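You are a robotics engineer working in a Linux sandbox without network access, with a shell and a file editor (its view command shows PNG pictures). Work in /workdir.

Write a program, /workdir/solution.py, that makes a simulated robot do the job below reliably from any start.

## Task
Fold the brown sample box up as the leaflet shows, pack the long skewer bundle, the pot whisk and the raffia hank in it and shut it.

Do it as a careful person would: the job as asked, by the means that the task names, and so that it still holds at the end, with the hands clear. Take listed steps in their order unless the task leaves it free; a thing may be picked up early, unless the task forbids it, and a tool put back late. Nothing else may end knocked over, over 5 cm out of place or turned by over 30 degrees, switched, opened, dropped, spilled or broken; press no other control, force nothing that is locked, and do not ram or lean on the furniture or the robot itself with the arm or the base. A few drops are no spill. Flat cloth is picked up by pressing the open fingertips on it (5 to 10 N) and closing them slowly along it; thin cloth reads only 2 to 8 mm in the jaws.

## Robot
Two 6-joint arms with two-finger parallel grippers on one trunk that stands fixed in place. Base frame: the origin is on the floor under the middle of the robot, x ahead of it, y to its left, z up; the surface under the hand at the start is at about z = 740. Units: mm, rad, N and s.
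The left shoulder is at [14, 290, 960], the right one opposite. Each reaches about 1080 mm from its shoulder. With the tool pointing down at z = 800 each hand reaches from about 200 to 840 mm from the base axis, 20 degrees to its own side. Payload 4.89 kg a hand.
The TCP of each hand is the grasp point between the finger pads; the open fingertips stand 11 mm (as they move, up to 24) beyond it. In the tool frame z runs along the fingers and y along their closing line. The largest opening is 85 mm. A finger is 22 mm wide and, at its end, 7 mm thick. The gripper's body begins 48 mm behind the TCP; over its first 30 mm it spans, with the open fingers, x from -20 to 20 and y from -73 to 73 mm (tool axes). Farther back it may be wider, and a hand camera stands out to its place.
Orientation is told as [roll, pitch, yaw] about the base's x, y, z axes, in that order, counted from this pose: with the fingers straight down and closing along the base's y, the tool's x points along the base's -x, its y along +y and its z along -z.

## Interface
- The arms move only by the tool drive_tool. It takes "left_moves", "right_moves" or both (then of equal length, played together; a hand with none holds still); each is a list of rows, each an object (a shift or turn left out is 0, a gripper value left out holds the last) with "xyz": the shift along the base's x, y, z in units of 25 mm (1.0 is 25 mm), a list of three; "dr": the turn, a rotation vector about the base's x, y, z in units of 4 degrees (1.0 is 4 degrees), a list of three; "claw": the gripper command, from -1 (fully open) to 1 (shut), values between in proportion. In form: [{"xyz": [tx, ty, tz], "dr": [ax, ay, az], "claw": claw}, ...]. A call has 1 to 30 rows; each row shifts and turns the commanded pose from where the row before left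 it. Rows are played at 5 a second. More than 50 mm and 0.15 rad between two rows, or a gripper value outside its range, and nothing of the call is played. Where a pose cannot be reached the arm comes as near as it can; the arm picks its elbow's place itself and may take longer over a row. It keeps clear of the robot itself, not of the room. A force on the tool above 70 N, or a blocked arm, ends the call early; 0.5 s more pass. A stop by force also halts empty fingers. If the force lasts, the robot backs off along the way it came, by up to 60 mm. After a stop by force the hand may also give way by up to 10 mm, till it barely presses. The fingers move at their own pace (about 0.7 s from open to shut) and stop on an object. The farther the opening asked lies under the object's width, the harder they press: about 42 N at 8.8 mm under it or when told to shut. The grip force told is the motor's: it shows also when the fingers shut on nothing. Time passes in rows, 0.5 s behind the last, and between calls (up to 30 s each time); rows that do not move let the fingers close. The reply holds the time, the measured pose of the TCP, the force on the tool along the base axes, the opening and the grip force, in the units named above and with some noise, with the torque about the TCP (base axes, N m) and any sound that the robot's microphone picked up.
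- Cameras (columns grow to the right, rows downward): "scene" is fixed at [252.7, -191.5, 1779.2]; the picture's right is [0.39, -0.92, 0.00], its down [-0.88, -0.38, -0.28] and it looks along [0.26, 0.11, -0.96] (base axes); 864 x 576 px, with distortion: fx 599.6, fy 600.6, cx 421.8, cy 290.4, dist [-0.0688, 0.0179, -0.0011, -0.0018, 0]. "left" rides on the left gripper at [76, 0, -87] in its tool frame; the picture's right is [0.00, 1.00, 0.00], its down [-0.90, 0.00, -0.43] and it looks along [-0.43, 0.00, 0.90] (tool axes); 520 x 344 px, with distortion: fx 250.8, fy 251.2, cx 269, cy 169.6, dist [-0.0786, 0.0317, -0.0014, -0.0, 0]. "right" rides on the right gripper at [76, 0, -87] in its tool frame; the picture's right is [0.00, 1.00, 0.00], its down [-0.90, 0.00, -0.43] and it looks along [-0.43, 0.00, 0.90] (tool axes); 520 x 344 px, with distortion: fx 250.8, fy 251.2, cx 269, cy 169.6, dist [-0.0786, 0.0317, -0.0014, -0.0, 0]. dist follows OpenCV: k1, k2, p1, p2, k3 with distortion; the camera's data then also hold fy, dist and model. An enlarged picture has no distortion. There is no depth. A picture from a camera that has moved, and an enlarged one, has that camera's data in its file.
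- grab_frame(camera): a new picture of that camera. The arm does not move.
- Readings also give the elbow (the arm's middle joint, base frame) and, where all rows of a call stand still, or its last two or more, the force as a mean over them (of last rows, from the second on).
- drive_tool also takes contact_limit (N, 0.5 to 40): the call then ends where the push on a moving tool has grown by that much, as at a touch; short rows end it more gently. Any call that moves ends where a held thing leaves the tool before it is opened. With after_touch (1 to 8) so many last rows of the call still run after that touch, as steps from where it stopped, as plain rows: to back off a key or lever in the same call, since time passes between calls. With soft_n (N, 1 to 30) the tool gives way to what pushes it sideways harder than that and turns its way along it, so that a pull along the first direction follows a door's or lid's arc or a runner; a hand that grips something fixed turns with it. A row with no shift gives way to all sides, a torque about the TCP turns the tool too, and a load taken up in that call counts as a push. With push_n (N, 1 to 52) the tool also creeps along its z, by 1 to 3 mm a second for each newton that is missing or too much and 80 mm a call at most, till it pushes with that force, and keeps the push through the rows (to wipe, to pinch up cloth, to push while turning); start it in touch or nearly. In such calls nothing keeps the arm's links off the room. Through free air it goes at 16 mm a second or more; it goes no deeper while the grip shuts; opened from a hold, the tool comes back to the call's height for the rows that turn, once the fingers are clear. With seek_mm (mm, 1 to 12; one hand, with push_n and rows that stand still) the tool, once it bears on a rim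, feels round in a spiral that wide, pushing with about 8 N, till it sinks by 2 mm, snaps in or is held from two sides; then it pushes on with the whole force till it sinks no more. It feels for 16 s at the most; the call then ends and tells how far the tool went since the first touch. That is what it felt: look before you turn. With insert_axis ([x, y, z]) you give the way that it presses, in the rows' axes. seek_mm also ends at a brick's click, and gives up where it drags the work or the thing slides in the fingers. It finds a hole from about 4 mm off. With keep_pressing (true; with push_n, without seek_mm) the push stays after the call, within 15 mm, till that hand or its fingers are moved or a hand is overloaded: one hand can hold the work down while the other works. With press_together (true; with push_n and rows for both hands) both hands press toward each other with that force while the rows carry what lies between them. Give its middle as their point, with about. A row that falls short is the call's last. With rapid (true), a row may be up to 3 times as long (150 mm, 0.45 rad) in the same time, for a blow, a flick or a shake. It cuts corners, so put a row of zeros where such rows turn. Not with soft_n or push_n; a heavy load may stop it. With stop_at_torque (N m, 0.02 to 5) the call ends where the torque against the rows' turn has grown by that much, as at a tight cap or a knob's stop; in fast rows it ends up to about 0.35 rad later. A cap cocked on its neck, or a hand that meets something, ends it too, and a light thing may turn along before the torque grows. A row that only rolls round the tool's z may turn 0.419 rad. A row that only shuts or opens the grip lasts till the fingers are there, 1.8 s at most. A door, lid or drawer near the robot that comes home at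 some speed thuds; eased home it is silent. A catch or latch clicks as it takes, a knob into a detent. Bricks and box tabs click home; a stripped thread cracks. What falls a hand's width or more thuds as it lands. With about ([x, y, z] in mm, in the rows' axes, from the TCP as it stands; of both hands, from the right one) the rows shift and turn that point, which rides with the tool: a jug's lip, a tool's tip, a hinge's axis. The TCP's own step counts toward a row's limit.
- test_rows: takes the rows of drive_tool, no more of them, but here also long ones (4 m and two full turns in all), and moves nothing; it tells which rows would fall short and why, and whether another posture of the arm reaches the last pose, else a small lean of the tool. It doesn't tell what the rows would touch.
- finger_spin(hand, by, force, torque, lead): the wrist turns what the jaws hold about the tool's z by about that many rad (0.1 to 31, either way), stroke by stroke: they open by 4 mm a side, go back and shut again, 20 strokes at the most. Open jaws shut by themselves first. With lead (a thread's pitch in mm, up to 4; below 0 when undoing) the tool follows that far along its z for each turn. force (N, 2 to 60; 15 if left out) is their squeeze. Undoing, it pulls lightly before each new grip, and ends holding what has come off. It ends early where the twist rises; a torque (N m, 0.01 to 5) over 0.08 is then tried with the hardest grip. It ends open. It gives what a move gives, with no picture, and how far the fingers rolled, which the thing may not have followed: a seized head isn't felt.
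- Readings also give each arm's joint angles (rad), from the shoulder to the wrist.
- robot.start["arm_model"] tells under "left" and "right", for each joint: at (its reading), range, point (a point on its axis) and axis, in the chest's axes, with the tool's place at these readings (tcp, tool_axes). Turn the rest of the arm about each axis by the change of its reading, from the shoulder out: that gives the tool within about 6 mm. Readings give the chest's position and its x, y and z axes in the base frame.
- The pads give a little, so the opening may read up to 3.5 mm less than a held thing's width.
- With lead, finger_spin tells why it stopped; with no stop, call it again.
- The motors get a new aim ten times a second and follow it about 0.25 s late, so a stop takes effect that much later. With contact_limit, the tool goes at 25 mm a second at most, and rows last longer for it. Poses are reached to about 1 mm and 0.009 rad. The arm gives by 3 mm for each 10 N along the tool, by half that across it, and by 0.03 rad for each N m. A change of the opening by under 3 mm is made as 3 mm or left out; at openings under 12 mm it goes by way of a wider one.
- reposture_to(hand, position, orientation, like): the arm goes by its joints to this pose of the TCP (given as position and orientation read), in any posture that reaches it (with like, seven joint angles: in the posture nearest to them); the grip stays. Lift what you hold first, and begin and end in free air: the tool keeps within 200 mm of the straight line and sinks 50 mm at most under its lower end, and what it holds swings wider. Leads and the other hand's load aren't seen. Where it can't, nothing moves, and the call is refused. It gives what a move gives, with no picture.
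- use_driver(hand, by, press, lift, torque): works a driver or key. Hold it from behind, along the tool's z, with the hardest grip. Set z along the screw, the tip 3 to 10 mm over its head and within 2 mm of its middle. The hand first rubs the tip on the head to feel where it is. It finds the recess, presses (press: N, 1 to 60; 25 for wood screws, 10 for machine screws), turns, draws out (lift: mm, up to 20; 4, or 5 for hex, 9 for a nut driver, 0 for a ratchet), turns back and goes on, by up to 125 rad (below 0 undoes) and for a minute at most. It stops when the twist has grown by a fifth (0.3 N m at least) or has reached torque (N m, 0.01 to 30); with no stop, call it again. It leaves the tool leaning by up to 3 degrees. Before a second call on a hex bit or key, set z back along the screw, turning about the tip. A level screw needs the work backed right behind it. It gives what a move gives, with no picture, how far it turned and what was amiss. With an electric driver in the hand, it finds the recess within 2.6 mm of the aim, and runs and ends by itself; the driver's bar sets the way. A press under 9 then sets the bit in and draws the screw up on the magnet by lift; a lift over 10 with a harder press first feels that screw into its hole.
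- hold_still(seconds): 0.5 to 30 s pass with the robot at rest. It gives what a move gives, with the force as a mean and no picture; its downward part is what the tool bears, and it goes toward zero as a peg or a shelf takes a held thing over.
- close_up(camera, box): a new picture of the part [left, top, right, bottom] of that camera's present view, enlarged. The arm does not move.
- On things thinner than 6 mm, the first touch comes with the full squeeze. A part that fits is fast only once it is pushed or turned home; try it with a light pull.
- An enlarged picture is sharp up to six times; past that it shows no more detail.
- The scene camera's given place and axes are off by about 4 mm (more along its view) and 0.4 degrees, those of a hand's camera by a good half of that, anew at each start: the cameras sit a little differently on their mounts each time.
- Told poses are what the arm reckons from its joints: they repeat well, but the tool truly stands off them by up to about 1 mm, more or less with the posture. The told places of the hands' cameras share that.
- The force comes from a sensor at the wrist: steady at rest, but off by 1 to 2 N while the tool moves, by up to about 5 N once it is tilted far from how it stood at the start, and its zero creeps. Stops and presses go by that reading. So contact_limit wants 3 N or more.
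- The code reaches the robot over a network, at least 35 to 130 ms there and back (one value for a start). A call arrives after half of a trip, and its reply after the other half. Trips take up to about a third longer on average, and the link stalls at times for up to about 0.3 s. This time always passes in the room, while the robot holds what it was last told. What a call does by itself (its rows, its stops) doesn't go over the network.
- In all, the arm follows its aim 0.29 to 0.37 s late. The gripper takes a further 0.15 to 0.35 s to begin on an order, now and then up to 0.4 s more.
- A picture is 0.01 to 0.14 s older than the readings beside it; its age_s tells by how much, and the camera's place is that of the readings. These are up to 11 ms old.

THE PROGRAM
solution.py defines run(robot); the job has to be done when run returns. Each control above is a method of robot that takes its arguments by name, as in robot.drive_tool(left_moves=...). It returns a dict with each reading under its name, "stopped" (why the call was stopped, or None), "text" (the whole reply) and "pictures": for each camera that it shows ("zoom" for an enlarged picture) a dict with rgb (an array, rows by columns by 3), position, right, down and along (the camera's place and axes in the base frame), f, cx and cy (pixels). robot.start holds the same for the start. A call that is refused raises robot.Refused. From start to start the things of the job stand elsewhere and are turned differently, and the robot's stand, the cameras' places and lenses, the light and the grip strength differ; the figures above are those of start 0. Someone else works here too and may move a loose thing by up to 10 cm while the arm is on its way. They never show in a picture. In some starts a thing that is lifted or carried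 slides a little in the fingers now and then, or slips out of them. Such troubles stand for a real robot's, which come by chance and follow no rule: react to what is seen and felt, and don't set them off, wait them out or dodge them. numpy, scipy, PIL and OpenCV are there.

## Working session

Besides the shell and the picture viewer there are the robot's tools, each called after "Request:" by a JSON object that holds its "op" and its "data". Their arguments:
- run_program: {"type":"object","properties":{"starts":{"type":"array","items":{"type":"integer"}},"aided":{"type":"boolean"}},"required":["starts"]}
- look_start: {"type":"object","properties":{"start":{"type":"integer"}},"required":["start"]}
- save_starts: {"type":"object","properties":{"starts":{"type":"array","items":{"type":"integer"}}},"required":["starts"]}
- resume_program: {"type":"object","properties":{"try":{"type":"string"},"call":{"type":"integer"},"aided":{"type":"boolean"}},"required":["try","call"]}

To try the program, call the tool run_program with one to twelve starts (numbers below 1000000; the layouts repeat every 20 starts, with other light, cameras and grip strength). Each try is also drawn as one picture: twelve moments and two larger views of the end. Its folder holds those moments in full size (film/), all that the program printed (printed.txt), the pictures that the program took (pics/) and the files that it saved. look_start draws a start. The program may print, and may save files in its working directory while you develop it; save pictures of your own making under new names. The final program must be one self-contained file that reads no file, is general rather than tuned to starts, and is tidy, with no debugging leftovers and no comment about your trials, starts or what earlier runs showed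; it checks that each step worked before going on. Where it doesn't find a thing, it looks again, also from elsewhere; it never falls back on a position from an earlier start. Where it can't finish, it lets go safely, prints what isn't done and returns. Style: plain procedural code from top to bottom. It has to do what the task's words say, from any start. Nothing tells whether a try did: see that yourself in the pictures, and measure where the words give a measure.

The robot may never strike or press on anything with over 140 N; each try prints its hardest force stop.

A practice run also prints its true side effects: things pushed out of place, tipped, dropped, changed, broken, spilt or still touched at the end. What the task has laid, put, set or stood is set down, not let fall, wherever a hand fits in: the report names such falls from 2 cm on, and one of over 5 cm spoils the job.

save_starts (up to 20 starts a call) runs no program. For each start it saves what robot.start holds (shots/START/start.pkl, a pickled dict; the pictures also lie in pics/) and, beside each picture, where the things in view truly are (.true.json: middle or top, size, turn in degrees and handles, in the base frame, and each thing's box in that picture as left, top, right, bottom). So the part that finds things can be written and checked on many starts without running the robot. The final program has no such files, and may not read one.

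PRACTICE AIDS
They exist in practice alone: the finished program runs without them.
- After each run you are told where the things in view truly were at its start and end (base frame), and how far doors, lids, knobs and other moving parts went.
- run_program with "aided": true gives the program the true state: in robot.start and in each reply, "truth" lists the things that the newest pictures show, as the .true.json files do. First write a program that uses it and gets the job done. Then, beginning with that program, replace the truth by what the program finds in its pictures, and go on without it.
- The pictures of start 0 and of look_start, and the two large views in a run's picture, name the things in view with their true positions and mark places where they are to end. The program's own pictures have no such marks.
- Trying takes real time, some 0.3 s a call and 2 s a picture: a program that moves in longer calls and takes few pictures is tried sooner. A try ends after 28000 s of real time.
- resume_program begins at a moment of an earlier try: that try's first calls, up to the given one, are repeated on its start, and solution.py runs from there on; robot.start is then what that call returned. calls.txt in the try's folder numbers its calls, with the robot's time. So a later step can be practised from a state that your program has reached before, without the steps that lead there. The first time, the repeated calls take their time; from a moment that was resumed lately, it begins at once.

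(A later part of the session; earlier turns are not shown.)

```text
truly, parts that move: brown sample box right back ear turns from 90 (shut) to 0 (open) degrees: 0 at the start, -78.7 to 172 on the way, 89.3 at the end; brown sample box right side turns from 90 (shut) to 0 (open) degrees: 0 at the start, 0 to 160.6 on the way, 90.3 at the end; brown sample box right lid wing turns from 90 (shut) to 0 (open) degrees: 0 at the start, 0 to 166.2 on the way, 95.6 at the end; brown sample box right front ear turns from 90 (shut) to 0 (open) degrees: 0 at the start, -78.8 to 172 on the way, 89.5 at the end; brown sample box back wall turns from 90 (shut) to 0 (open) degrees: -0 at the start, -0.1 to 91.2 on the way, 86.6 at the end; brown sample box lid turns from 90 (shut) to 0 (open) degrees: 0 at the start, -0.2 to 93 on the way, 92.7 at the end; brown sample box front wall turns from 90 (shut) to 0 (open) degrees: -0 at the start, -0 to 90.7 on the way, 89.2 at the end; brown sample box wall top turns from 90 (shut) to 0 (open) degrees: -0 at the start, -0 to 98.6 on the way, 93.6 at the end
The box is folded, packed and shut.

start 156: the program ran to its end; ended at 859 s after 356 calls; force stops 0; side effects: none; picture: runs/059_start156/film.png
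truly, at the start (base frame, mm): brown sample box middle [438.0, 25.0, 741.0], turned -3.0 degrees; long skewer bundle middle [415.0, -248.0, 755.0], turned -106.0 degrees; brown sample box inside top [438.0, 27.0, 743.0], turned -3.0 degrees; pot whisk middle [473.0, -265.0, 753.0], turned -106.0 degrees; raffia hank middle [531.0, -280.0, 753.0], turned -106.0 degrees; goods tray middle [473.0, -264.0, 746.0], turned -106.0 degrees; brown sample box right side middle [569.0, 19.0, 741.0], turned to 0.0 degrees (shut 90.0, open 0.0); leaflet middle [790.0, 65.0, 873.0], turned -84.0 degrees; brown sample box right back ear middle [572.0, 106.0, 741.0], turned to 0.0 degrees (shut 90.0, open 0.0); brown sample box right front ear middle [564.0, -70.0, 741.0], turned to 0.0 degrees (shut 90.0, open 0.0); brown sample box back wall middle [442.0, 113.0, 741.0], turned to -0.0 degrees (shut 90.0, open 0.0); brown sample box inner wall middle [432.0, -107.0, 741.0], turned to 0.0 degrees (shut 90.0, open 0.0); brown sample box right lid wing middle [567.0, 193.0, 741.0], turned to 0.0 degrees (shut 90.0, open 0.0); brown sample box front wall middle [434.0, -63.0, 741.0], turned to -0.0 degrees (shut 90.0, open 0.0); brown sample box wall top middle [433.0, -86.0, 741.0], turned to -0.0 degrees (shut 90.0, open 0.0); brown sample box lid middle [446.0, 196.0, 741.0], turned to 0.0 degrees (shut 90.0, open 0.0)
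truly, at the end (base frame, mm): brown sample box middle [471.0, 140.0, 741.0], turned -4.0 degrees; brown sample box inside top [472.0, 141.0, 743.0], turned -4.0 degrees; brown sample box wall top middle [467.0, 74.0, 779.0], turned to 93.5 degrees (shut 90.0, open 0.0); brown sample box front wall middle [466.0, 71.0, 761.0], turned to 89.2 degrees (shut 90.0, open 0.0); brown sample box lid flap middle [467.0, 82.0, 767.0], turned to 86.6 degrees (shut 90.0, open 0.0); brown sample box back wall middle [476.0, 210.0, 761.0], turned to 86.6 degrees (shut 90.0, open 0.0); brown sample box inner wall middle [467.0, 78.0, 761.0], turned to 85.4 degrees (shut 90.0, open 0.0); brown sample box lid middle [472.0, 147.0, 781.0], turned to 92.3 degrees (shut 90.0, open 0.0); goods tray middle [473.0, -264.0, 746.0], turned -106.0 degrees; brown sample box left side middle [360.0, 148.0, 761.0], turned to 90.4 degrees (shut 90.0, open 0.0); brown sample box right side middle [582.0, 132.0, 761.0], turned to 91.2 degrees (shut 90.0, open 0.0); pink t-shirt middle [767.0, 401.0, 772.0], its own corners (two of the hem, then the upper outer ends) [[846.0, 405.0, 741.0], [774.0, 397.0, 741.0], [718.0, 499.0, 741.0], [822.0, 324.0, 741.0]], the middle of its top edge [683.0, 423.0, 745.0], 21% lying open; leaflet middle [790.0, 65.0, 873.0], turned -84.0 degrees
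truly, parts that move: brown sample box right side turns from 90 (shut) to 0 (open) degrees: 0 at the start, 0 to 160.8 on the way, 91.2 at the end; brown sample box right back ear turns from 90 (shut) to 0 (open) degrees: 0 at the start, -78.9 to 172 on the way, 89.3 at the end; brown sample box right front ear turns from 90 (shut) to 0 (open) degrees: 0 at the start, -78.9 to 172 on the way, 89.5 at the end; brown sample box back wall turns from 90 (shut) to 0 (open) degrees: -0 at the start, -0.1 to 91.1 on the way, 86.6 at the end; brown sample box inner wall turns from 90 (shut) to 0 (open) degrees: 0 at the start, 0 to 112.2 on the way, 85.4 at the end; brown sample box right lid wing turns from 90 (shut) to 0 (open) degrees: 0 at the start, 0 to 166.1 on the way, 95.3 at the end; brown sample box front wall turns from 90 (shut) to 0 (open) degrees: -0 at the start, -0 to 91.2 on the way, 89.2 at the end; brown sample box wall top turns from 90 (shut) to 0 (open) degrees: -0 at the start, -0 to 99.2 on the way, 93.5 at the end
The box is folded, packed and shut.

start 158: the program ran to its end; ended at 896 s after 371 calls; force stops 0; side effects: none; picture: runs/059_start158/film.png
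truly, at the start (base frame, mm): brown sample box middle [403.0, 112.0, 741.0], turned -18.0 degrees; long skewer bundle middle [410.0, -217.0, 755.0], turned -126.0 degrees; brown sample box inside top [404.0, 113.0, 743.0], turned -18.0 degrees; pot whisk middle [458.0, -253.0, 753.0], turned -126.0 degrees; raffia hank middle [507.0, -287.0, 753.0], turned -126.0 degrees; brown sample box right back ear middle [554.0, 154.0, 741.0], turned to 0.0 degrees (shut 90.0, open 0.0); leaflet middle [771.0, 16.0, 873.0], turned -94.0 degrees; brown sample box right lid wing middle [572.0, 239.0, 741.0], turned to 0.0 degrees (shut 90.0, open 0.0); brown sample box right side middle [527.0, 71.0, 741.0], turned to 0.0 degrees (shut 90.0, open 0.0); napkin middle [745.0, -350.0, 767.0], its own corners [[744.0, -387.0, 740.0], [794.0, -348.0, 741.0], [712.0, -223.0, 749.0], [644.0, -332.0, 740.0]], 22% lying open; brown sample box back wall middle [431.0, 196.0, 741.0], turned to -0.0 degrees (shut 90.0, open 0.0); brown sample box lid middle [457.0, 274.0, 741.0], turned to 0.0 degrees (shut 90.0, open 0.0); brown sample box right front ear middle [499.0, -14.0, 741.0], turned to 0.0 degrees (shut 90.0, open 0.0); pink t-shirt middle [767.0, 351.0, 772.0], its own corners (two of the hem, then the upper outer ends) [[846.0, 356.0, 741.0], [774.0, 347.0, 741.0], [718.0, 449.0, 741.0], [822.0, 274.0, 741.0]], the middle of its top edge [683.0, 373.0, 745.0], 21% lying open; brown sample box lid flap middle [481.0, 349.0, 741.0], turned to 0.0 degrees (shut 90.0, open 0.0); brown sample box front wall middle [375.0, 28.0, 741.0], turned to -0.0 degrees (shut 90.0, open 0.0)
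truly, at the end (base frame, mm): brown sample box inside top [473.0, 170.0, 743.0], turned -3.0 degrees; brown sample box wall top middle [469.0, 103.0, 779.0], turned to 92.5 degrees (shut 90.0, open 0.0); brown sample box front wall middle [469.0, 99.0, 761.0], turned to 89.2 degrees (shut 90.0, open 0.0); brown sample box lid flap middle [470.0, 111.0, 764.0], turned to 85.7 degrees (shut 90.0, open 0.0); brown sample box inner wall middle [470.0, 107.0, 761.0], turned to 86.4 degrees (shut 90.0, open 0.0); brown sample box back wall middle [477.0, 239.0, 761.0], turned to 86.7 degrees (shut 90.0, open 0.0); brown sample box left back ear middle [387.0, 240.0, 760.0], turned to 89.4 degrees (shut 90.0, open 0.0); brown sample box lid middle [474.0, 176.0, 779.0], turned to 93.4 degrees (shut 90.0, open 0.0); goods tray middle [458.0, -252.0, 746.0], turned -126.0 degrees; brown sample box left lid wing middle [368.0, 179.0, 765.0], turned to 94.8 degrees (shut 90.0, open 0.0); brown sample box left side middle [362.0, 175.0, 761.0], turned to 89.7 degrees (shut 90.0, open 0.0); brown sample box right side middle [584.0, 162.0, 761.0], turned to 91.1 degrees (shut 90.0, open 0.0); leaflet middle [771.0, 16.0, 873.0], turned -94.0 degrees; pink t-shirt middle [767.0, 351.0, 772.0], its own corners (two of the hem, then the upper outer ends) [[846.0, 356.0, 741.0], [774.0, 347.0, 741.0], [718.0, 449.0, 741.0], [822.0, 274.0, 741.0]], the middle of its top edge [683.0, 373.0, 745.0], 21% lying open
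truly, parts that move: brown sample box right back ear turns from 90 (shut) to 0 (open) degrees: 0 at the start, -78.9 to 172 on the way, 89.3 at the end; brown sample box right lid wing turns from 90 (shut) to 0 (open) degrees: 0 at the start, 0 to 167.2 on the way, 96 at the end; brown sample box right side turns from 90 (shut) to 0 (open) degrees: 0 at the start, 0 to 160.8 on the way, 91.1 at the end; brown sample box back wall turns from 90 (shut) to 0 (open) degrees: -0 at the start, -0.1 to 91.5 on the way, 86.7 at the end; brown sample box lid turns from 90 (shut) to 0 (open) degrees: 0 at the start, -0.1 to 93.5 on the way, 93.4 at the end; brown sample box right front ear turns from 90 (shut) to 0 (open) degrees: 0 at the start, -78.9 to 172 on the way, 89.5 at the end; brown sample box lid flap turns from 90 (shut) to 0 (open) degrees: 0 at the start, 0 to 122.4 on the way, 85.7 at the end; brown sample box front wall turns from 90 (shut) to 0 (open) degrees: -0 at the start, -0 to 90.8 on the way, 89.2 at the end
The box is folded, packed and shut.

start 152: the program crashed; ended at 648 s after 248 calls; force stops 0; side effects: none; picture: runs/059_start152/film.png
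truly, at the start (base frame, mm): brown sample box middle [528.0, 156.0, 741.0], turned 31.0 degrees; long skewer bundle middle [411.0, -103.0, 755.0], turned -104.0 degrees; brown sample box inside top [527.0, 158.0, 743.0], turned 31.0 degrees; pot whisk middle [469.0, -119.0, 753.0], turned -104.0 degrees; raffia hank middle [527.0, -133.0, 753.0], turned -104.0 degrees; brown sample box right side middle [640.0, 224.0, 741.0], turned to 0.0 degrees (shut 90.0, open 0.0); brown sample box right back ear middle [594.0, 299.0, 741.0], turned to 0.0 degrees (shut 90.0, open 0.0); brown sample box right front ear middle [686.0, 148.0, 741.0], turned to 0.0 degrees (shut 90.0, open 0.0); brown sample box right lid wing middle [541.0, 368.0, 741.0], turned to 0.0 degrees (shut 90.0, open 0.0); brown sample box back wall middle [482.0, 232.0, 741.0], turned to -0.0 degrees (shut 90.0, open 0.0); pink t-shirt middle [867.0, 401.0, 772.0], its own corners (two of the hem, then the upper outer ends) [[946.0, 405.0, 741.0], [874.0, 397.0, 741.0], [818.0, 499.0, 741.0], [922.0, 324.0, 741.0]], the middle of its top edge [783.0, 423.0, 745.0], 21% lying open; brown sample box front wall middle [574.0, 81.0, 741.0], turned to -0.0 degrees (shut 90.0, open 0.0); brown sample box lid middle [439.0, 303.0, 741.0], turned to -0.0 degrees (shut 90.0, open 0.0); leaflet middle [838.0, 45.0, 873.0], turned -92.0 degrees; brown sample box wall top middle [585.0, 62.0, 741.0], turned to -0.0 degrees (shut 90.0, open 0.0); napkin middle [845.0, -300.0, 767.0], its own corners [[844.0, -337.0, 740.0], [894.0, -298.0, 741.0], [812.0, -174.0, 749.0], [744.0, -282.0, 740.0]], 22% lying open
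truly, at the end (base frame, mm): brown sample box middle [488.0, 210.0, 781.0], turned 2.0 degrees; long skewer bundle middle [411.0, -103.0, 755.0], turned -104.0 degrees; brown sample box inside top [487.0, 212.0, 782.0], turned 2.0 degrees; pot whisk middle [469.0, -119.0, 753.0], turned -104.0 degrees; raffia hank middle [527.0, -133.0, 753.0], turned -104.0 degrees; brown sample box lid flap middle [480.0, 446.0, 751.0], turned to 20.1 degrees (shut 90.0, open 0.0); brown sample box lid middle [482.0, 369.0, 743.0], turned to 1.8 degrees (shut 90.0, open 0.0); brown sample box left lid wing middle [377.0, 367.0, 757.0], turned to 96.4 degrees (shut 90.0, open 0.0); brown sample box back wall middle [485.0, 286.0, 741.0], turned to 35.3 degrees (shut 90.0, open 0.0); brown sample box right lid wing middle [588.0, 374.0, 758.0], turned to 94.7 degrees (shut 90.0, open 0.0); brown sample box left back ear middle [395.0, 271.0, 760.0], turned to 92.9 degrees (shut 90.0, open 0.0); brown sample box right back ear middle [575.0, 277.0, 758.0], turned to 90.3 degrees (shut 90.0, open 0.0); brown sample box left side middle [375.0, 217.0, 797.0], turned to 89.1 degrees (shut 90.0, open 0.0); brown sample box wall top middle [489.0, 178.0, 851.0], turned to 91.9 degrees (shut 90.0, open 0.0); brown sample box right side middle [598.0, 225.0, 797.0], turned to 91.6 degrees (shut 90.0, open 0.0); brown sample box inner wall middle [489.0, 170.0, 833.0], turned to 87.1 degrees (shut 90.0, open 0.0)
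truly, parts that move: brown sample box right side turns from 90 (shut) to 0 (open) degrees: 0 at the start, 0 to 160.8 on the way, 91.6 at the end; brown sample box right back ear turns from 90 (shut) to 0 (open) degrees: 0 at the start, -78.9 to 172 on the way, 90.3 at the end; brown sample box right front ear turns from 90 (shut) to 0 (open) degrees: 0 at the start, -78.9 to 172 on the way, 89.5 at the end; brown sample box right lid wing turns from 90 (shut) to 0 (open) degrees: 0 at the start, 0 to 164.6 on the way, 94.7 at the end; brown sample box back wall turns from 90 (shut) to 0 (open) degrees: -0 at the start, -0.1 to 86.1 on the way, 35.3 at the end; brown sample box front wall turns from 90 (shut) to 0 (open) degrees: -0 at the start, -0 to 90.8 on the way, 89.2 at the end; brown sample box lid turns from 90 (shut) to 0 (open) degrees: -0 at the start, -0 to 14.6 on the way, 1.8 at the end; brown sample box wall top turns from 90 (shut) to 0 (open) degrees: -0 at the start, -0 to 98.6 on the way, 91.9 at the end
Traceback (most recent call last):
  File "<string>", line 12, in run
  File "solution.py", line 1204, in run
    if not attempt(*step):
           ~~~~~~~^^^^^^^
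  File "solution.py", line 1324, in attempt
    log('SHOVE after step', k, shift); travel({'left': aside('left')}); drag_blank(shift); box.update(old); travel({'right': aside('right')})
                                                                                                            ~~~~~~^^^^^^^^^^^^^^^^^^^^^^^^^^^
  File "solution.py", line 234, in travel
    raise Trouble('a hand cannot get to where it is needed')
<run_path>.Trouble: a hand cannot get to where it is needed

start 153: the program ran to its end; ended at 913 s after 371 calls; force stops 0; side effects: none; picture: runs/059_start153/film.png
truly, at the start (base frame, mm): brown sample box middle [488.0, 108.0, 741.0], turned -85.0 degrees; long skewer bundle middle [549.0, -193.0, 755.0], turned 102.0 degrees; brown sample box inside top [490.0, 108.0, 743.0], turned -85.0 degrees; pot whisk middle [490.0, -205.0, 753.0], turned 102.0 degrees; raffia hank middle [431.0, -219.0, 753.0], turned 102.0 degrees; brown sample box back wall middle [576.0, 116.0, 741.0], turned to -0.0 degrees (shut 90.0, open 0.0); brown sample box left back ear middle [563.0, 246.0, 741.0], turned to 0.0 degrees (shut 90.0, open 0.0); brown sample box left side middle [476.0, 238.0, 741.0], turned to 0.0 degrees (shut 90.0, open 0.0); napkin middle [795.0, -300.0, 767.0], its own corners [[794.0, -336.0, 740.0], [844.0, -298.0, 741.0], [762.0, -173.0, 749.0], [694.0, -282.0, 740.0]], 22% lying open; brown sample box lid middle [659.0, 124.0, 741.0], turned to 0.0 degrees (shut 90.0, open 0.0); brown sample box left lid wing middle [650.0, 245.0, 741.0], turned to 0.0 degrees (shut 90.0, open 0.0); brown sample box front wall middle [400.0, 100.0, 741.0], turned to -0.0 degrees (shut 90.0, open 0.0); goods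 tray middle [490.0, -206.0, 746.0], turned 102.0 degrees; brown sample box left front ear middle [387.0, 230.0, 741.0], turned to 0.0 degrees (shut 90.0, open 0.0); brown sample box wall top middle [378.0, 98.0, 741.0], turned to -0.0 degrees (shut 90.0, open 0.0); brown sample box right back ear middle [587.0, -13.0, 741.0], turned to 0.0 degrees (shut 90.0, open 0.0)
truly, at the end (base frame, mm): brown sample box middle [512.0, 147.0, 741.0], turned -3.0 degrees; brown sample box inside top [512.0, 149.0, 743.0], turned -3.0 degrees; brown sample box wall top middle [508.0, 81.0, 779.0], turned to 91.9 degrees (shut 90.0, open 0.0); brown sample box lid flap middle [508.0, 89.0, 768.0], turned to 87.0 degrees (shut 90.0, open 0.0); brown sample box front wall middle [507.0, 78.0, 761.0], turned to 89.2 degrees (shut 90.0, open 0.0); brown sample box back wall middle [516.0, 217.0, 761.0], turned to 86.5 degrees (shut 90.0, open 0.0); brown sample box inner wall middle [508.0, 85.0, 761.0], turned to 87.0 degrees (shut 90.0, open 0.0); goods tray middle [490.0, -206.0, 746.0], turned 102.0 degrees; brown sample box lid middle [512.0, 154.0, 781.0], turned to 91.8 degrees (shut 90.0, open 0.0); brown sample box left lid wing middle [406.0, 158.0, 767.0], turned to 93.7 degrees (shut 90.0, open 0.0); brown sample box left side middle [401.0, 154.0, 761.0], turned to 91.1 degrees (shut 90.0, open 0.0); brown sample box right side middle [623.0, 140.0, 761.0], turned to 89.5 degrees (shut 90.0, open 0.0); pink t-shirt middle [817.0, 401.0, 772.0], its own corners (two of the hem, then the upper outer ends) [[896.0, 406.0, 741.0], [824.0, 397.0, 741.0], [768.0, 499.0, 741.0], [872.0, 324.0, 741.0]], the middle of its top edge [733.0, 423.0, 745.0], 21% lying open; leaflet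 middle [865.0, 65.0, 873.0], turned -88.0 degrees
truly, parts that move: brown sample box back wall turns from 90 (shut) to 0 (open) degrees: -0 at the start, -0.1 to 91.2 on the way, 86.5 at the end; brown sample box left back ear turns from 90 (shut) to 0 (open) degrees: 0 at the start, -78.9 to 172 on the way, 89.4 at the end; brown sample box left side turns from 90 (shut) to 0 (open) degrees: 0 at the start, 0 to 161.3 on the way, 91.1 at the end; brown sample box lid turns from 90 (shut) to 0 (open) degrees: 0 at the start, -0.2 to 92.9 on the way, 91.8 at the end; brown sample box left lid wing turns from 90 (shut) to 0 (open) degrees: 0 at the start, 0 to 163.5 on the way, 93.7 at the end; brown sample box front wall turns from 90 (shut) to 0 (open) degrees: -0 at the start, -0 to 90.8 on the way, 89.2 at the end; brown sample box left front ear turns from 90 (shut) to 0 (open) degrees: 0 at the start, -78.9 to 172 on the way, 89.5 at the end; brown sample box wall top turns from 90 (shut) to 0 (open) degrees: -0 at the start, -0 to 98.5 on the way, 91.9 at the end
The box is folded, packed and shut.

start 154: the program ran to its end; ended at 885 s after 365 calls; force stops 0; side effects: none; picture: runs/059_start154/film.png
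truly, at the start (base frame, mm): brown sample box middle [413.0, 80.0, 741.0], turned -51.0 degrees; long skewer bundle middle [491.0, -248.0, 755.0], turned 135.0 degrees; brown sample box inside top [415.0, 81.0, 743.0], turned -51.0 degrees; pot whisk middle [448.0, -289.0, 753.0], turned 135.0 degrees; raffia hank middle [406.0, -332.0, 753.0], turned 135.0 degrees; leaflet middle [822.0, 60.0, 873.0], turned -89.0 degrees; brown sample box right lid wing middle [625.0, 94.0, 741.0], turned to 0.0 degrees (shut 90.0, open 0.0); brown sample box right back ear middle [563.0, 33.0, 741.0], turned to 0.0 degrees (shut 90.0, open 0.0); goods tray middle [449.0, -290.0, 746.0], turned 135.0 degrees; brown sample box right side middle [495.0, -22.0, 741.0], turned to 0.0 degrees (shut 90.0, open 0.0); brown sample box lid middle [547.0, 187.0, 741.0], turned to 0.0 degrees (shut 90.0, open 0.0); brown sample box back wall middle [482.0, 135.0, 741.0], turned to -0.0 degrees (shut 90.0, open 0.0); brown sample box lid flap middle [608.0, 236.0, 741.0], turned to 0.0 degrees (shut 90.0, open 0.0); napkin middle [745.0, -300.0, 767.0], its own corners [[744.0, -337.0, 740.0], [794.0, -298.0, 741.0], [712.0, -173.0, 749.0], [644.0, -282.0, 740.0]], 22% lying open; brown sample box right front ear middle [425.0, -77.0, 741.0], turned to 0.0 degrees (shut 90.0, open 0.0); brown sample box left lid wing middle [473.0, 283.0, 741.0], turned to 0.0 degrees (shut 90.0, open 0.0)
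truly, at the end (base frame, mm): brown sample box middle [458.0, 167.0, 741.0], turned 1.0 degrees; brown sample box inside top [458.0, 169.0, 743.0], turned 1.0 degrees; brown sample box wall top middle [459.0, 101.0, 779.0], turned to 92.7 degrees (shut 90.0, open 0.0); brown sample box front wall middle [459.0, 98.0, 761.0], turned to 89.2 degrees (shut 90.0, open 0.0); brown sample box lid flap middle [459.0, 110.0, 766.0], turned to 86.2 degrees (shut 90.0, open 0.0); brown sample box inner wall middle [459.0, 105.0, 761.0], turned to 86.3 degrees (shut 90.0, open 0.0); brown sample box back wall middle [457.0, 238.0, 761.0], turned to 86.6 degrees (shut 90.0, open 0.0); brown sample box lid middle [458.0, 174.0, 780.0], turned to 92.8 degrees (shut 90.0, open 0.0); brown sample box left lid wing middle [352.0, 170.0, 766.0], turned to 94.6 degrees (shut 90.0, open 0.0); brown sample box left side middle [347.0, 166.0, 761.0], turned to 89.4 degrees (shut 90.0, open 0.0); brown sample box right side middle [569.0, 169.0, 761.0], turned to 91.9 degrees (shut 90.0, open 0.0); goods tray middle [449.0, -290.0, 746.0], turned 135.0 degrees; pink t-shirt middle [767.0, 401.0, 772.0], its own corners (two of the hem, then the upper outer ends) [[846.0, 406.0, 741.0], [774.0, 397.0, 741.0], [718.0, 499.0, 741.0], [822.0, 324.0, 741.0]], the middle of its top edge [683.0, 423.0, 745.0], 21% lying open; leaflet middle [822.0, 60.0, 873.0], turned -89.0 degrees
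truly, parts that move: brown sample box right lid wing turns from 90 (shut) to 0 (open) degrees: 0 at the start, 0 to 165 on the way, 94.7 at the end; brown sample box right back ear turns from 90 (shut) to 0 (open) degrees: 0 at the start, -78.8 to 172 on the way, 89.3 at the end; brown sample box right side turns from 90 (shut) to 0 (open) degrees: 0 at the start, 0 to 160.6 on the way, 91.9 at the end; brown sample box lid turns from 90 (shut) to 0 (open) degrees: 0 at the start, -0.3 to 93.1 on the way, 92.8 at the end; brown sample box back wall turns from 90 (shut) to 0 (open) degrees: -0 at the start, -0.1 to 91.1 on the way, 86.6 at the end; brown sample box lid flap turns from 90 (shut) to 0 (open) degrees: 0 at the start, 0 to 129 on the way, 86.2 at the end; brown sample box right front ear turns from 90 (shut) to 0 (open) degrees: 0 at the start, -78.9 to 172 on the way, 89.5 at the end; brown sample box left lid wing turns from 90 (shut) to 0 (open) degrees: 0 at the start, 0 to 164.8 on the way, 94.6 at the end
The box is folded, packed and shut.

start 157: the program ran to its end; ended at 913 s after 377 calls; force stops 0; side effects: none; picture: runs/059_start157/film.png
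truly, at the start (base frame, mm): brown sample box middle [468.0, 42.0, 741.0], turned -95.0 degrees; long skewer bundle middle [510.0, -238.0, 755.0], turned -92.0 degrees; brown sample box inside top [470.0, 42.0, 743.0], turned -95.0 degrees; pot whisk middle [570.0, -241.0, 753.0], turned -92.0 degrees; raffia hank middle [630.0, -242.0, 753.0], turned -92.0 degrees; goods tray middle [570.0, -240.0, 746.0], turned -92.0 degrees; brown sample box left back ear middle [567.0, 164.0, 741.0], turned to 0.0 degrees (shut 90.0, open 0.0); brown sample box left lid wing middle [652.0, 147.0, 741.0], turned to 0.0 degrees (shut 90.0, open 0.0); brown sample box back wall middle [556.0, 34.0, 741.0], turned to -0.0 degrees (shut 90.0, open 0.0); brown sample box left side middle [480.0, 172.0, 741.0], turned to 0.0 degrees (shut 90.0, open 0.0); brown sample box lid middle [638.0, 26.0, 741.0], turned to -0.0 degrees (shut 90.0, open 0.0); brown sample box lid flap middle [717.0, 19.0, 741.0], turned to 0.0 degrees (shut 90.0, open 0.0); brown sample box right back ear middle [543.0, -96.0, 741.0], turned to 0.0 degrees (shut 90.0, open 0.0); brown sample box right side middle [456.0, -88.0, 741.0], turned to 0.0 degrees (shut 90.0, open 0.0); brown sample box left front ear middle [391.0, 180.0, 741.0], turned to 0.0 degrees (shut 90.0, open 0.0); brown sample box right lid wing middle [630.0, -94.0, 741.0], turned to 0.0 degrees (shut 90.0, open 0.0)
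truly, at the end (base frame, mm): brown sample box inside top [524.0, 143.0, 743.0], turned -3.0 degrees; brown sample box wall top middle [520.0, 76.0, 779.0], turned to 93.1 degrees (shut 90.0, open 0.0); brown sample box front wall middle [520.0, 72.0, 761.0], turned to 89.2 degrees (shut 90.0, open 0.0); brown sample box lid flap middle [521.0, 84.0, 766.0], turned to 86.2 degrees (shut 90.0, open 0.0); brown sample box inner wall middle [521.0, 79.0, 761.0], turned to 85.8 degrees (shut 90.0, open 0.0); brown sample box back wall middle [527.0, 212.0, 761.0], turned to 86.6 degrees (shut 90.0, open 0.0); brown sample box lid middle [524.0, 149.0, 780.0], turned to 92.8 degrees (shut 90.0, open 0.0); goods tray middle [570.0, -240.0, 746.0], turned -92.0 degrees; brown sample box left lid wing middle [418.0, 151.0, 766.0], turned to 96.2 degrees (shut 90.0, open 0.0); brown sample box left side middle [412.0, 147.0, 761.0], turned to 90.0 degrees (shut 90.0, open 0.0); brown sample box right side middle [635.0, 136.0, 761.0], turned to 90.5 degrees (shut 90.0, open 0.0); pink t-shirt middle [867.0, 401.0, 772.0], its own corners (two of the hem, then the upper outer ends) [[946.0, 406.0, 741.0], [874.0, 397.0, 741.0], [818.0, 499.0, 741.0], [922.0, 324.0, 741.0]], the middle of its top edge [783.0, 423.0, 745.0], 21% lying open
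truly, parts that move: brown sample box left back ear turns from 90 (shut) to 0 (open) degrees: 0 at the start, -78.9 to 172 on the way, 89.2 at the end; brown sample box left lid wing turns from 90 (shut) to 0 (open) degrees: 0 at the start, 0 to 167.5 on the way, 96.2 at the end; brown sample box back wall turns from 90 (shut) to 0 (open) degrees: -0 at the start, -0.1 to 91 on the way, 86.6 at the end; brown sample box left side turns from 90 (shut) to 0 (open) degrees: 0 at the start, 0 to 161.1 on the way, 90 at the end; brown sample box lid turns from 90 (shut) to 0 (open) degrees: -0 at the start, -0.1 to 93.2 on the way, 92.8 at the end; brown sample box lid flap turns from 90 (shut) to 0 (open) degrees: 0 at the start, 0 to 130.2 on the way, 86.2 at the end; brown sample box right back ear turns from 90 (shut) to 0 (open) degrees: 0 at the start, -78.9 to 172 on the way, 89.3 at the end; brown sample box right side turns from 90 (shut) to 0 (open) degrees: 0 at the start, 0 to 160.8 on the way, 90.5 at the end
The box is folded, packed and shut.

start 159: the program crashed; ended at 686 s after 263 calls; force stops 0; side effects: none; picture: runs/059_start159/film.png
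truly, at the start (base frame, mm): brown sample box middle [543.0, 142.0, 741.0], turned -166.0 degrees; long skewer bundle middle [476.0, -301.0, 755.0], turned -102.0 degrees; brown sample box inside top [543.0, 140.0, 743.0], turned -166.0 degrees; pot whisk middle [534.0, -314.0, 753.0], turned -102.0 degrees; raffia hank middle [593.0, -325.0, 753.0], turned -102.0 degrees; brown sample box back wall middle [565.0, 56.0, 741.0], turned to -0.0 degrees (shut 90.0, open 0.0); brown sample box front wall middle [521.0, 227.0, 741.0], turned to -0.0 degrees (shut 90.0, open 0.0); brown sample box wall top middle [515.0, 249.0, 741.0], turned to -0.0 degrees (shut 90.0, open 0.0); brown sample box right side middle [416.0, 109.0, 741.0], turned to 0.0 degrees (shut 90.0, open 0.0); brown sample box left side middle [669.0, 174.0, 741.0], turned to 0.0 degrees (shut 90.0, open 0.0); brown sample box right back ear middle [438.0, 25.0, 741.0], turned to 0.0 degrees (shut 90.0, open 0.0); brown sample box left back ear middle [691.0, 89.0, 741.0], turned to 0.0 degrees (shut 90.0, open 0.0); brown sample box inner wall middle [510.0, 270.0, 741.0], turned to 0.0 degrees (shut 90.0, open 0.0); brown sample box lid middle [585.0, -24.0, 741.0], turned to 0.0 degrees (shut 90.0, open 0.0); brown sample box right front ear middle [394.0, 196.0, 741.0], turned to 0.0 degrees (shut 90.0, open 0.0); brown sample box left front ear middle [647.0, 260.0, 741.0], turned to 0.0 degrees (shut 90.0, open 0.0)
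truly, at the end (base frame, mm): brown sample box middle [520.0, 173.0, 784.0], turned -2.0 degrees; long skewer bundle middle [476.0, -301.0, 755.0], turned -102.0 degrees; brown sample box inside top [520.0, 175.0, 784.0], turned -2.0 degrees; pot whisk middle [534.0, -314.0, 753.0], turned -102.0 degrees; raffia hank middle [593.0, -325.0, 753.0], turned -102.0 degrees; brown sample box lid flap middle [530.0, 408.0, 747.0], turned to 22.1 degrees (shut 90.0, open 0.0); brown sample box lid middle [527.0, 330.0, 742.0], turned to -0.0 degrees (shut 90.0, open 0.0); brown sample box left lid wing middle [421.0, 337.0, 755.0], turned to 94.6 degrees (shut 90.0, open 0.0); brown sample box right lid wing middle [633.0, 328.0, 756.0], turned to 92.6 degrees (shut 90.0, open 0.0); brown sample box back wall middle [523.0, 247.0, 742.0], turned to 37.6 degrees (shut 90.0, open 0.0); brown sample box left back ear middle [434.0, 240.0, 758.0], turned to 90.0 degrees (shut 90.0, open 0.0); brown sample box right back ear middle [613.0, 233.0, 759.0], turned to 90.2 degrees (shut 90.0, open 0.0); brown sample box left side middle [410.0, 190.0, 799.0], turned to 91.0 degrees (shut 90.0, open 0.0); brown sample box right side middle [632.0, 180.0, 799.0], turned to 89.7 degrees (shut 90.0, open 0.0); brown sample box wall top middle [519.0, 144.0, 854.0], turned to 93.6 degrees (shut 90.0, open 0.0); brown sample box inner wall middle [519.0, 135.0, 837.0], turned to 85.3 degrees (shut 90.0, open 0.0)
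truly, parts that move: brown sample box back wall turns from 90 (shut) to 0 (open) degrees: -0 at the start, -0.1 to 89.5 on the way, 37.6 at the end; brown sample box front wall turns from 90 (shut) to 0 (open) degrees: -0 at the start, -0 to 90.7 on the way, 89.2 at the end; brown sample box wall top turns from 90 (shut) to 0 (open) degrees: -0 at the start, -0 to 98.7 on the way, 93.6 at the end; brown sample box right side turns from 90 (shut) to 0 (open) degrees: 0 at the start, 0 to 160.5 on the way, 89.7 at the end; brown sample box left side turns from 90 (shut) to 0 (open) degrees: 0 at the start, 0 to 161.4 on the way, 91 at the end; brown sample box right back ear turns from 90 (shut) to 0 (open) degrees: 0 at the start, -78.3 to 172 on the way, 90.2 at the end; brown sample box left back ear turns from 90 (shut) to 0 (open) degrees: 0 at the start, -78.9 to 172 on the way, 90 at the end; brown sample box inner wall turns from 90 (shut) to 0 (open) degrees: 0 at the start, 0 to 111.4 on the way, 85.3 at the end
Traceback (most recent call last):
  File "<string>", line 12, in run
  File "solution.py", line 1204, in run
    if not attempt(*step):
           ~~~~~~~^^^^^^^
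  File "solution.py", line 1324, in attempt
    log('SHOVE after step', k, shift); travel({'left': aside('left')}); drag_blank(shift); box.update(old); travel({'right': aside('right')})
                                                                                                            ~~~~~~^^^^^^^^^^^^^^^^^^^^^^^^^^^
  File "solution.py", line 234, in travel
    raise Trouble('a hand cannot get to where it is needed')
<run_path>.Trouble: a hand cannot get to where it is needed
```

```bash
cd /workdir; python3 dev/rep.py 059 | cut -c1-330; for s in 152 159; do echo == $s; tail -14 runs/059_start$s/log.txt | cut -c1-330; done
```

```text
_start141 cp ('13', '362') box 516.6,140.7,-2.8 maxerr 19 drag 2 cage 2 stops 0 notloc 0 sides 90 90 tucks 1 press 1 wings 96 97 flap 22,23,75 picks 3 lid 93 miss 0
_start144 cp ('13', '388') box 471.8,116.4,-1.9 maxerr 26 drag 1 cage 3 stops 2 notloc 0 sides 90 91 tucks 2 press 1 wings 96 97 flap 22,22,73 picks 3 lid 93 miss 0
      TROUBLE stopped in row 7 (left hand): the force on the tool  ... passed its limit at 70 N (the readings are from after the stop); the commanded pose is now the measured one
_start145 cp ('13', '345') box 469.5,214.4,0.4 maxerr 18 drag 1 cage 1 stops 0 notloc 1 sides 90 91 tucks 1 press 1 wings 96 92 flap 22,22,72,72 picks 3 lid 93 miss 0
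      [229] look:433 R(-116.5,179.4,120.4) F(-0,0,0) w30.1 |d 2.2, ... 12.1,0.0 tilt38  // right hand out of reach, approached as far as the arm can: row 3 (row 3: the arm would mee
_start152 cp ('9', '241') box 492.6,179.5,0.8 maxerr 20 drag 4 cage 1 stops 0 notloc 0 sides 90 92 tucks 1 press 1 wings 95 96 flap 23 picks 0 lid  miss 0
      SHOVE after step 9 [-50.  80.   0.] ... 
        hands gap -4 pad/wrist ... 
      [245] drag_blank:576 R(-35.9,240.3,2.8) F(4,-7,12) w0.0/35N  ... .1 tilt37 FLA=20 // right hand out of reach, approached as far as the arm can: row 10 (row 10: joint 3 at its 
        hands gap -16 box/wrist ... 
      [247] attempt:1324 R(-40.5,240.4,45.5) F(-0,-0,-0) w0.0/36N  ... 27.2,1.3 tilt35  // right hand out of reach, approached as far as the arm can: row 1 (row 1: joint 3 at its en
        hands gap -13 box/wrist ... 
      [248] attempt:1324 R(-40.9,239.5,70.7) F(-0,-0,-1) w85.3 |d  ... 27.2,1.3 tilt35  // right hand out of reach, approached as far as the arm can: row 1 (row 1: the arm would mee
_start153 cp ('13', '371') box 512.9,145.7,-3.4 maxerr 20 drag 3 cage 2 stops 0 notloc 0 sides 90 91 tucks 1 press 1 wings 94 94 flap 21,21,75 picks 3 lid 92 miss 0
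      SHOVE after step 6 [-70.  60.   0.] ... 
_start154 cp ('13', '365') box 457.0,167.8,0.8 maxerr 18 drag 2 cage 2 stops 0 notloc 0 sides 90 90 tucks 1 press 1 wings 95 95 flap 22,21,72 picks 3 lid 93 miss 0
      SHOVE after step 8 [-70.  60.   0.] ... 
        hands gap 8 box/wrist ... 
_start156 cp ('13', '356') box 470.3,138.4,-4.1 maxerr 16 drag 3 cage 0 stops 0 notloc 0 sides 90 90 tucks 1 press 1 wings 95 96 flap 22,22,77 picks 3 lid 92 miss 0
      SHOVE after step 5 [-50.  80.   0.] ... 
_start157 cp ('13', '377') box 520.5,140.1,-3.0 maxerr 26 drag 3 cage 2 stops 0 notloc 0 sides 90 87 tucks 1 press 1 wings 96 96 flap 22,22,73 picks 3 lid 93 miss 0
      SHOVE after step 6 [-70.  60.   0.] ... 
_start158 cp ('13', '371') box 472.5,171.1,-3.1 maxerr 15 drag 3 cage 1 stops 0 notloc 0 sides 90 87 tucks 1 press 1 wings 96 95 flap 22,22,69 picks 3 lid 93 miss 1
      SHOVE after step 5 [-50.  80.   0.] ... 
_start159 cp ('9', '255') box 518.1,154.1,-2.7 maxerr 16 drag 3 cage 3 stops 0 notloc 0 sides 90 92 tucks 1 press 1 wings 93 95 flap 22 picks 0 lid  miss 0
      SHOVE after step 9 [ 0. 85.  0.] ... 
        hands gap 3 inner/wrist ... 
      [260] drag_blank:576 R(-1.2,224.4,2.7) F(1,-5,9) w0.0/33N |d ... 15.4,0.5 tilt38  // right hand out of reach, approached as far as the arm can: row 7 (row 7: joint 3 at its en
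        hands gap -3 box/wrist ... 
      [262] attempt:1324 R(-3.9,224.1,46.3) F(-0,1,-1) w0.0/24N |d ... 15.4,0.5 tilt38  // right hand out of reach, approached as far as the arm can: row 1 (row 1: joint 3 at its en
        hands gap -1 box/wrist ... 
      [263] attempt:1324 R(-4.6,222.5,89.9) F(-1,1,-1) w85.2 |d 2. ... 15.4,0.5 tilt38  // right hand out of reach, approached as far as the arm can: row 2 (row 2: joint 3 at its en
== 152
  [240] LOCATE True 0.96 at 492.6,179.5,0.8 err -1.3,-17.5,-0.3 NW=101(96)
[241] let_go:640 L(62.6,187.0,22.6) F(-0,-1,2) w0.0/36N |d 1.3,15.5,0.3 tilt36 
== checkpoint 9 call 241 t=631.8
SHOVE after step 9 [-50.  80.   0.]
[242] attempt:1324 L(-9.7,320.0,281.3) F(-0,0,-0) w85.3 |d 1.2,15.5,0.3 tilt36 
[243] drag_blank:573 R(4.7,172.3,13.6) F(-0,0,0) w0.0/36N |d 1.2,12.2,0.2 tilt36 
[244] drag_blank:574 R(4.7,172.6,2.6) F(-2,-3,10) w0.0/35N |d 1.2,13.7,0.2 tilt38 
  hands gap -4 pad/wrist
[245] drag_blank:576 R(-35.9,240.3,2.8) F(4,-7,12) w0.0/35N |d -4.0,26.5,1.1 tilt37 FLA=20 // right hand out of reach, approached as far as the arm can: row 10 (row 10: joint 3 at its 
[246] drag_blank:578 R(9.4,160.8,16.0) F(-0,-0,-0) w0.0/36N |d 45.3,-52.8,1.3 tilt35 
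  hands gap -16 box/wrist
[247] attempt:1324 R(-40.5,240.4,45.5) F(-0,-0,-0) w0.0/36N |d -4.7,27.2,1.3 tilt35  // right hand out of reach, approached as far as the arm can: row 1 (row 1: joint 3 at its en
  hands gap -13 box/wrist
[248] attempt:1324 R(-40.9,239.5,70.7) F(-0,-0,-1) w85.3 |d -4.7,27.2,1.3 tilt35  // right hand out of reach, approached as far as the arm can: row 1 (row 1: the arm would mee
== 159
[255] let_go:640 L(61.8,191.6,22.5) F(1,2,-0) w0.0/31N |d 1.6,16.3,-0.1 tilt38 
== checkpoint 9 call 255 t=669.1
SHOVE after step 9 [ 0. 85.  0.]
[256] attempt:1324 L(-10.1,319.8,279.8) F(0,-0,-0) w85.2 |d 1.5,16.1,-0.0 tilt38 
[257] drag_blank:573 R(-1.7,172.4,13.0) F(-0,1,0) w0.0/23N |d 1.3,12.4,-0.0 tilt38 
[258] drag_blank:573 R(0.1,172.0,16.3) F(0,1,0) w0.0/23N |d 1.3,12.4,-0.0 tilt38 
[259] drag_blank:574 R(-0.1,171.9,2.6) F(-1,-2,10) w0.0/33N |d 1.3,12.4,-0.0 tilt38 
  hands gap 3 inner/wrist
[260] drag_blank:576 R(-1.2,224.4,2.7) F(1,-5,9) w0.0/33N |d 2.2,15.4,0.5 tilt38  // right hand out of reach, approached as far as the arm can: row 7 (row 7: joint 3 at its en
[261] drag_blank:578 R(0.9,140.4,17.2) F(1,1,0) w0.0/23N |d 2.2,-69.6,0.5 tilt38 
  hands gap -3 box/wrist
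[262] attempt:1324 R(-3.9,224.1,46.3) F(-0,1,-1) w0.0/24N |d 2.2,15.4,0.5 tilt38  // right hand out of reach, approached as far as the arm can: row 1 (row 1: joint 3 at its en
  hands gap -1 box/wrist
[263] attempt:1324 R(-4.6,222.5,89.9) F(-1,1,-1) w85.2 |d 2.2,15.4,0.5 tilt38  // right hand out of reach, approached as far as the arm can: row 2 (row 2: joint 3 at its en
```

```bash
cd /workdir; grep -n -B14 -A14 "passed its limit" runs/059_start144/log.txt | cut -c1-260 | head -50
```

```text
134-  [138] LOCATE True 0.97 at 472.2,129.3,-0.3 err 0.0,-0.7,-0.3 FW=53(52) WT=53(56) IW=4(1)
135-[139] tuck_front:778 R(-61.8,-125.3,74.5) F(0,0,0) w42.1 |d -0.0,0.7,0.3 
136-[140] tuck_front:779 R(-61.8,-120.7,49.4) F(0,-0,0) w42.1 |d -0.0,0.7,0.3 
137-[141] tuck_front:780 R(-62.6,-52.9,33.6) F(-2,-6,1) w42.9/9N |d -0.0,0.7,0.3 FW=82 WT=53
138-[142] tuck_front:780 R(-61.6,-59.1,23.4) F(-4,-8,31) w32.5/24N |d -0.0,0.7,0.3 FW=89 WT=45
139-[143] tuck_front:785 R(-61.4,-58.0,18.5) F(-4,-5,28) w36.9/31N |d -0.0,0.7,0.3 WT=52 IW=2
140-[144] tuck_front:785 R(-61.7,-59.6,17.3) F(-1,-4,22) w36.9/31N |d 0.2,0.7,0.2 FW=91 WT=55 IW=4
141-[145] tuck_front:785 R(-61.6,-65.4,16.4) F(-1,-4,19) w36.4/31N |d 0.2,0.7,0.2 FW=84 WT=64 IW=6
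142-[146] tuck_front:785 R(-61.8,-68.6,15.6) F(-1,-5,16) w36.4/31N |d 0.2,0.7,0.2 FW=79 WT=69
143-[147] tuck_front:785 R(-61.7,-68.6,16.1) F(-1,-5,13) w36.9/31N |d 0.2,0.7,0.2 FW=75 WT=66
144-[148] tuck_front:785 R(-61.7,-69.1,16.6) F(0,-7,15) w36.9/31N |d 0.2,0.7,0.2 FW=71 WT=65
145-[149] tuck_front:787 R(-61.6,-70.2,15.9) F(-2,-6,13) w36.4/30N |d 0.2,0.7,0.2 FW=69 WT=67
146-[150] tuck_front:788 R(-61.0,-68.4,3.8) F(-2,-7,19) w47.6/22N |d 0.2,0.9,0.1 WT=84
147-[151] tuck_front:789 R(-60.7,-69.4,7.0) F(-2,-0,-0) w41.6/28N |d 0.2,0.7,0.2 WT=79
148:[152] tuck_front:790 R(-61.7,-67.1,55.5) F(0,-1,0) w29.9 |d 0.2,1.3,0.1 FW=56 WT=55 // stopped in row 7 (left hand): the force on the tool passed its limit at 70 N (the readings
149:TROUBLE stopped in row 7 (left hand): the force on the tool passed its limit at 70 N (the readings are from after the stop); the commanded pose is now the measured one
150-[153] withdraw:1183 L(-0.6,54.3,229.2) F(-0,-1,-1) w0.0/36N |d -0.0,2.7,-0.5 FW=54
151-[154] withdraw:1183 R(-62.1,-67.4,230.8) F(-0,-0,-0) w29.6 |d -0.0,2.7,-0.5 
152-[155] hover:449 L(1.0,53.9,54.7) F(-0,-1,-0) w0.0/36N R(-9.5,-219.8,279.0) F(-0,-1,-0) w85.3 |d -0.0,2.7,-0.5 
153-  [156] LOCATE True 1.00 at 472.6,130.7,-0.7 err 0.4,-1.3,0.1 
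154-[157] hold_down:633 L(1.1,53.8,7.9) F(-0,-1,1) w0.0/35N |d -0.4,1.3,-0.1 
155-[158] keep_pressing:615 L(1.6,54.1,7.5) F(-5,-5,44) w0.0/35N |d -0.2,1.3,-0.0 
156-[159] look:433 R(-0.5,-184.3,281.5) F(0,-1,0) w85.3 |d -0.2,1.5,-0.0 
157-  [160] LOCATE True 1.00 at 473.2,131.1,-0.6 err 0.8,-1.1,0.1 FW=52(52) WT=56(55) IW=0(1)
158-[161] tuck_front:778 R(-62.0,-125.1,73.9) F(-0,-1,0) w42.1 |d -0.6,1.3,-0.2 
159-[162] tuck_front:779 R(-61.3,-119.9,49.0) F(0,-1,1) w42.1 |d -0.6,1.5,-0.2 
160-[163] tuck_front:780 R(-62.2,-49.8,33.6) F(-1,-1,3) w42.9 |d -0.4,1.9,-0.2 FW=90 WT=88
161-[164] tuck_front:780 R(-61.6,-56.3,13.4) F(-0,-1,9) w25.5 |d -0.4,1.9,-0.2 WT=98 IW=48
162-[165] tuck_front:785 R(-61.8,-56.8,7.7) F(0,2,5) w28.9 |d -0.4,1.9,-0.2 FFE=90 IW=51
163-[166] tuck_front:785 R(-62.0,-58.5,8.7) F(1,-1,5) w28.9/5N |d -0.4,1.9,-0.2 IW=56
```

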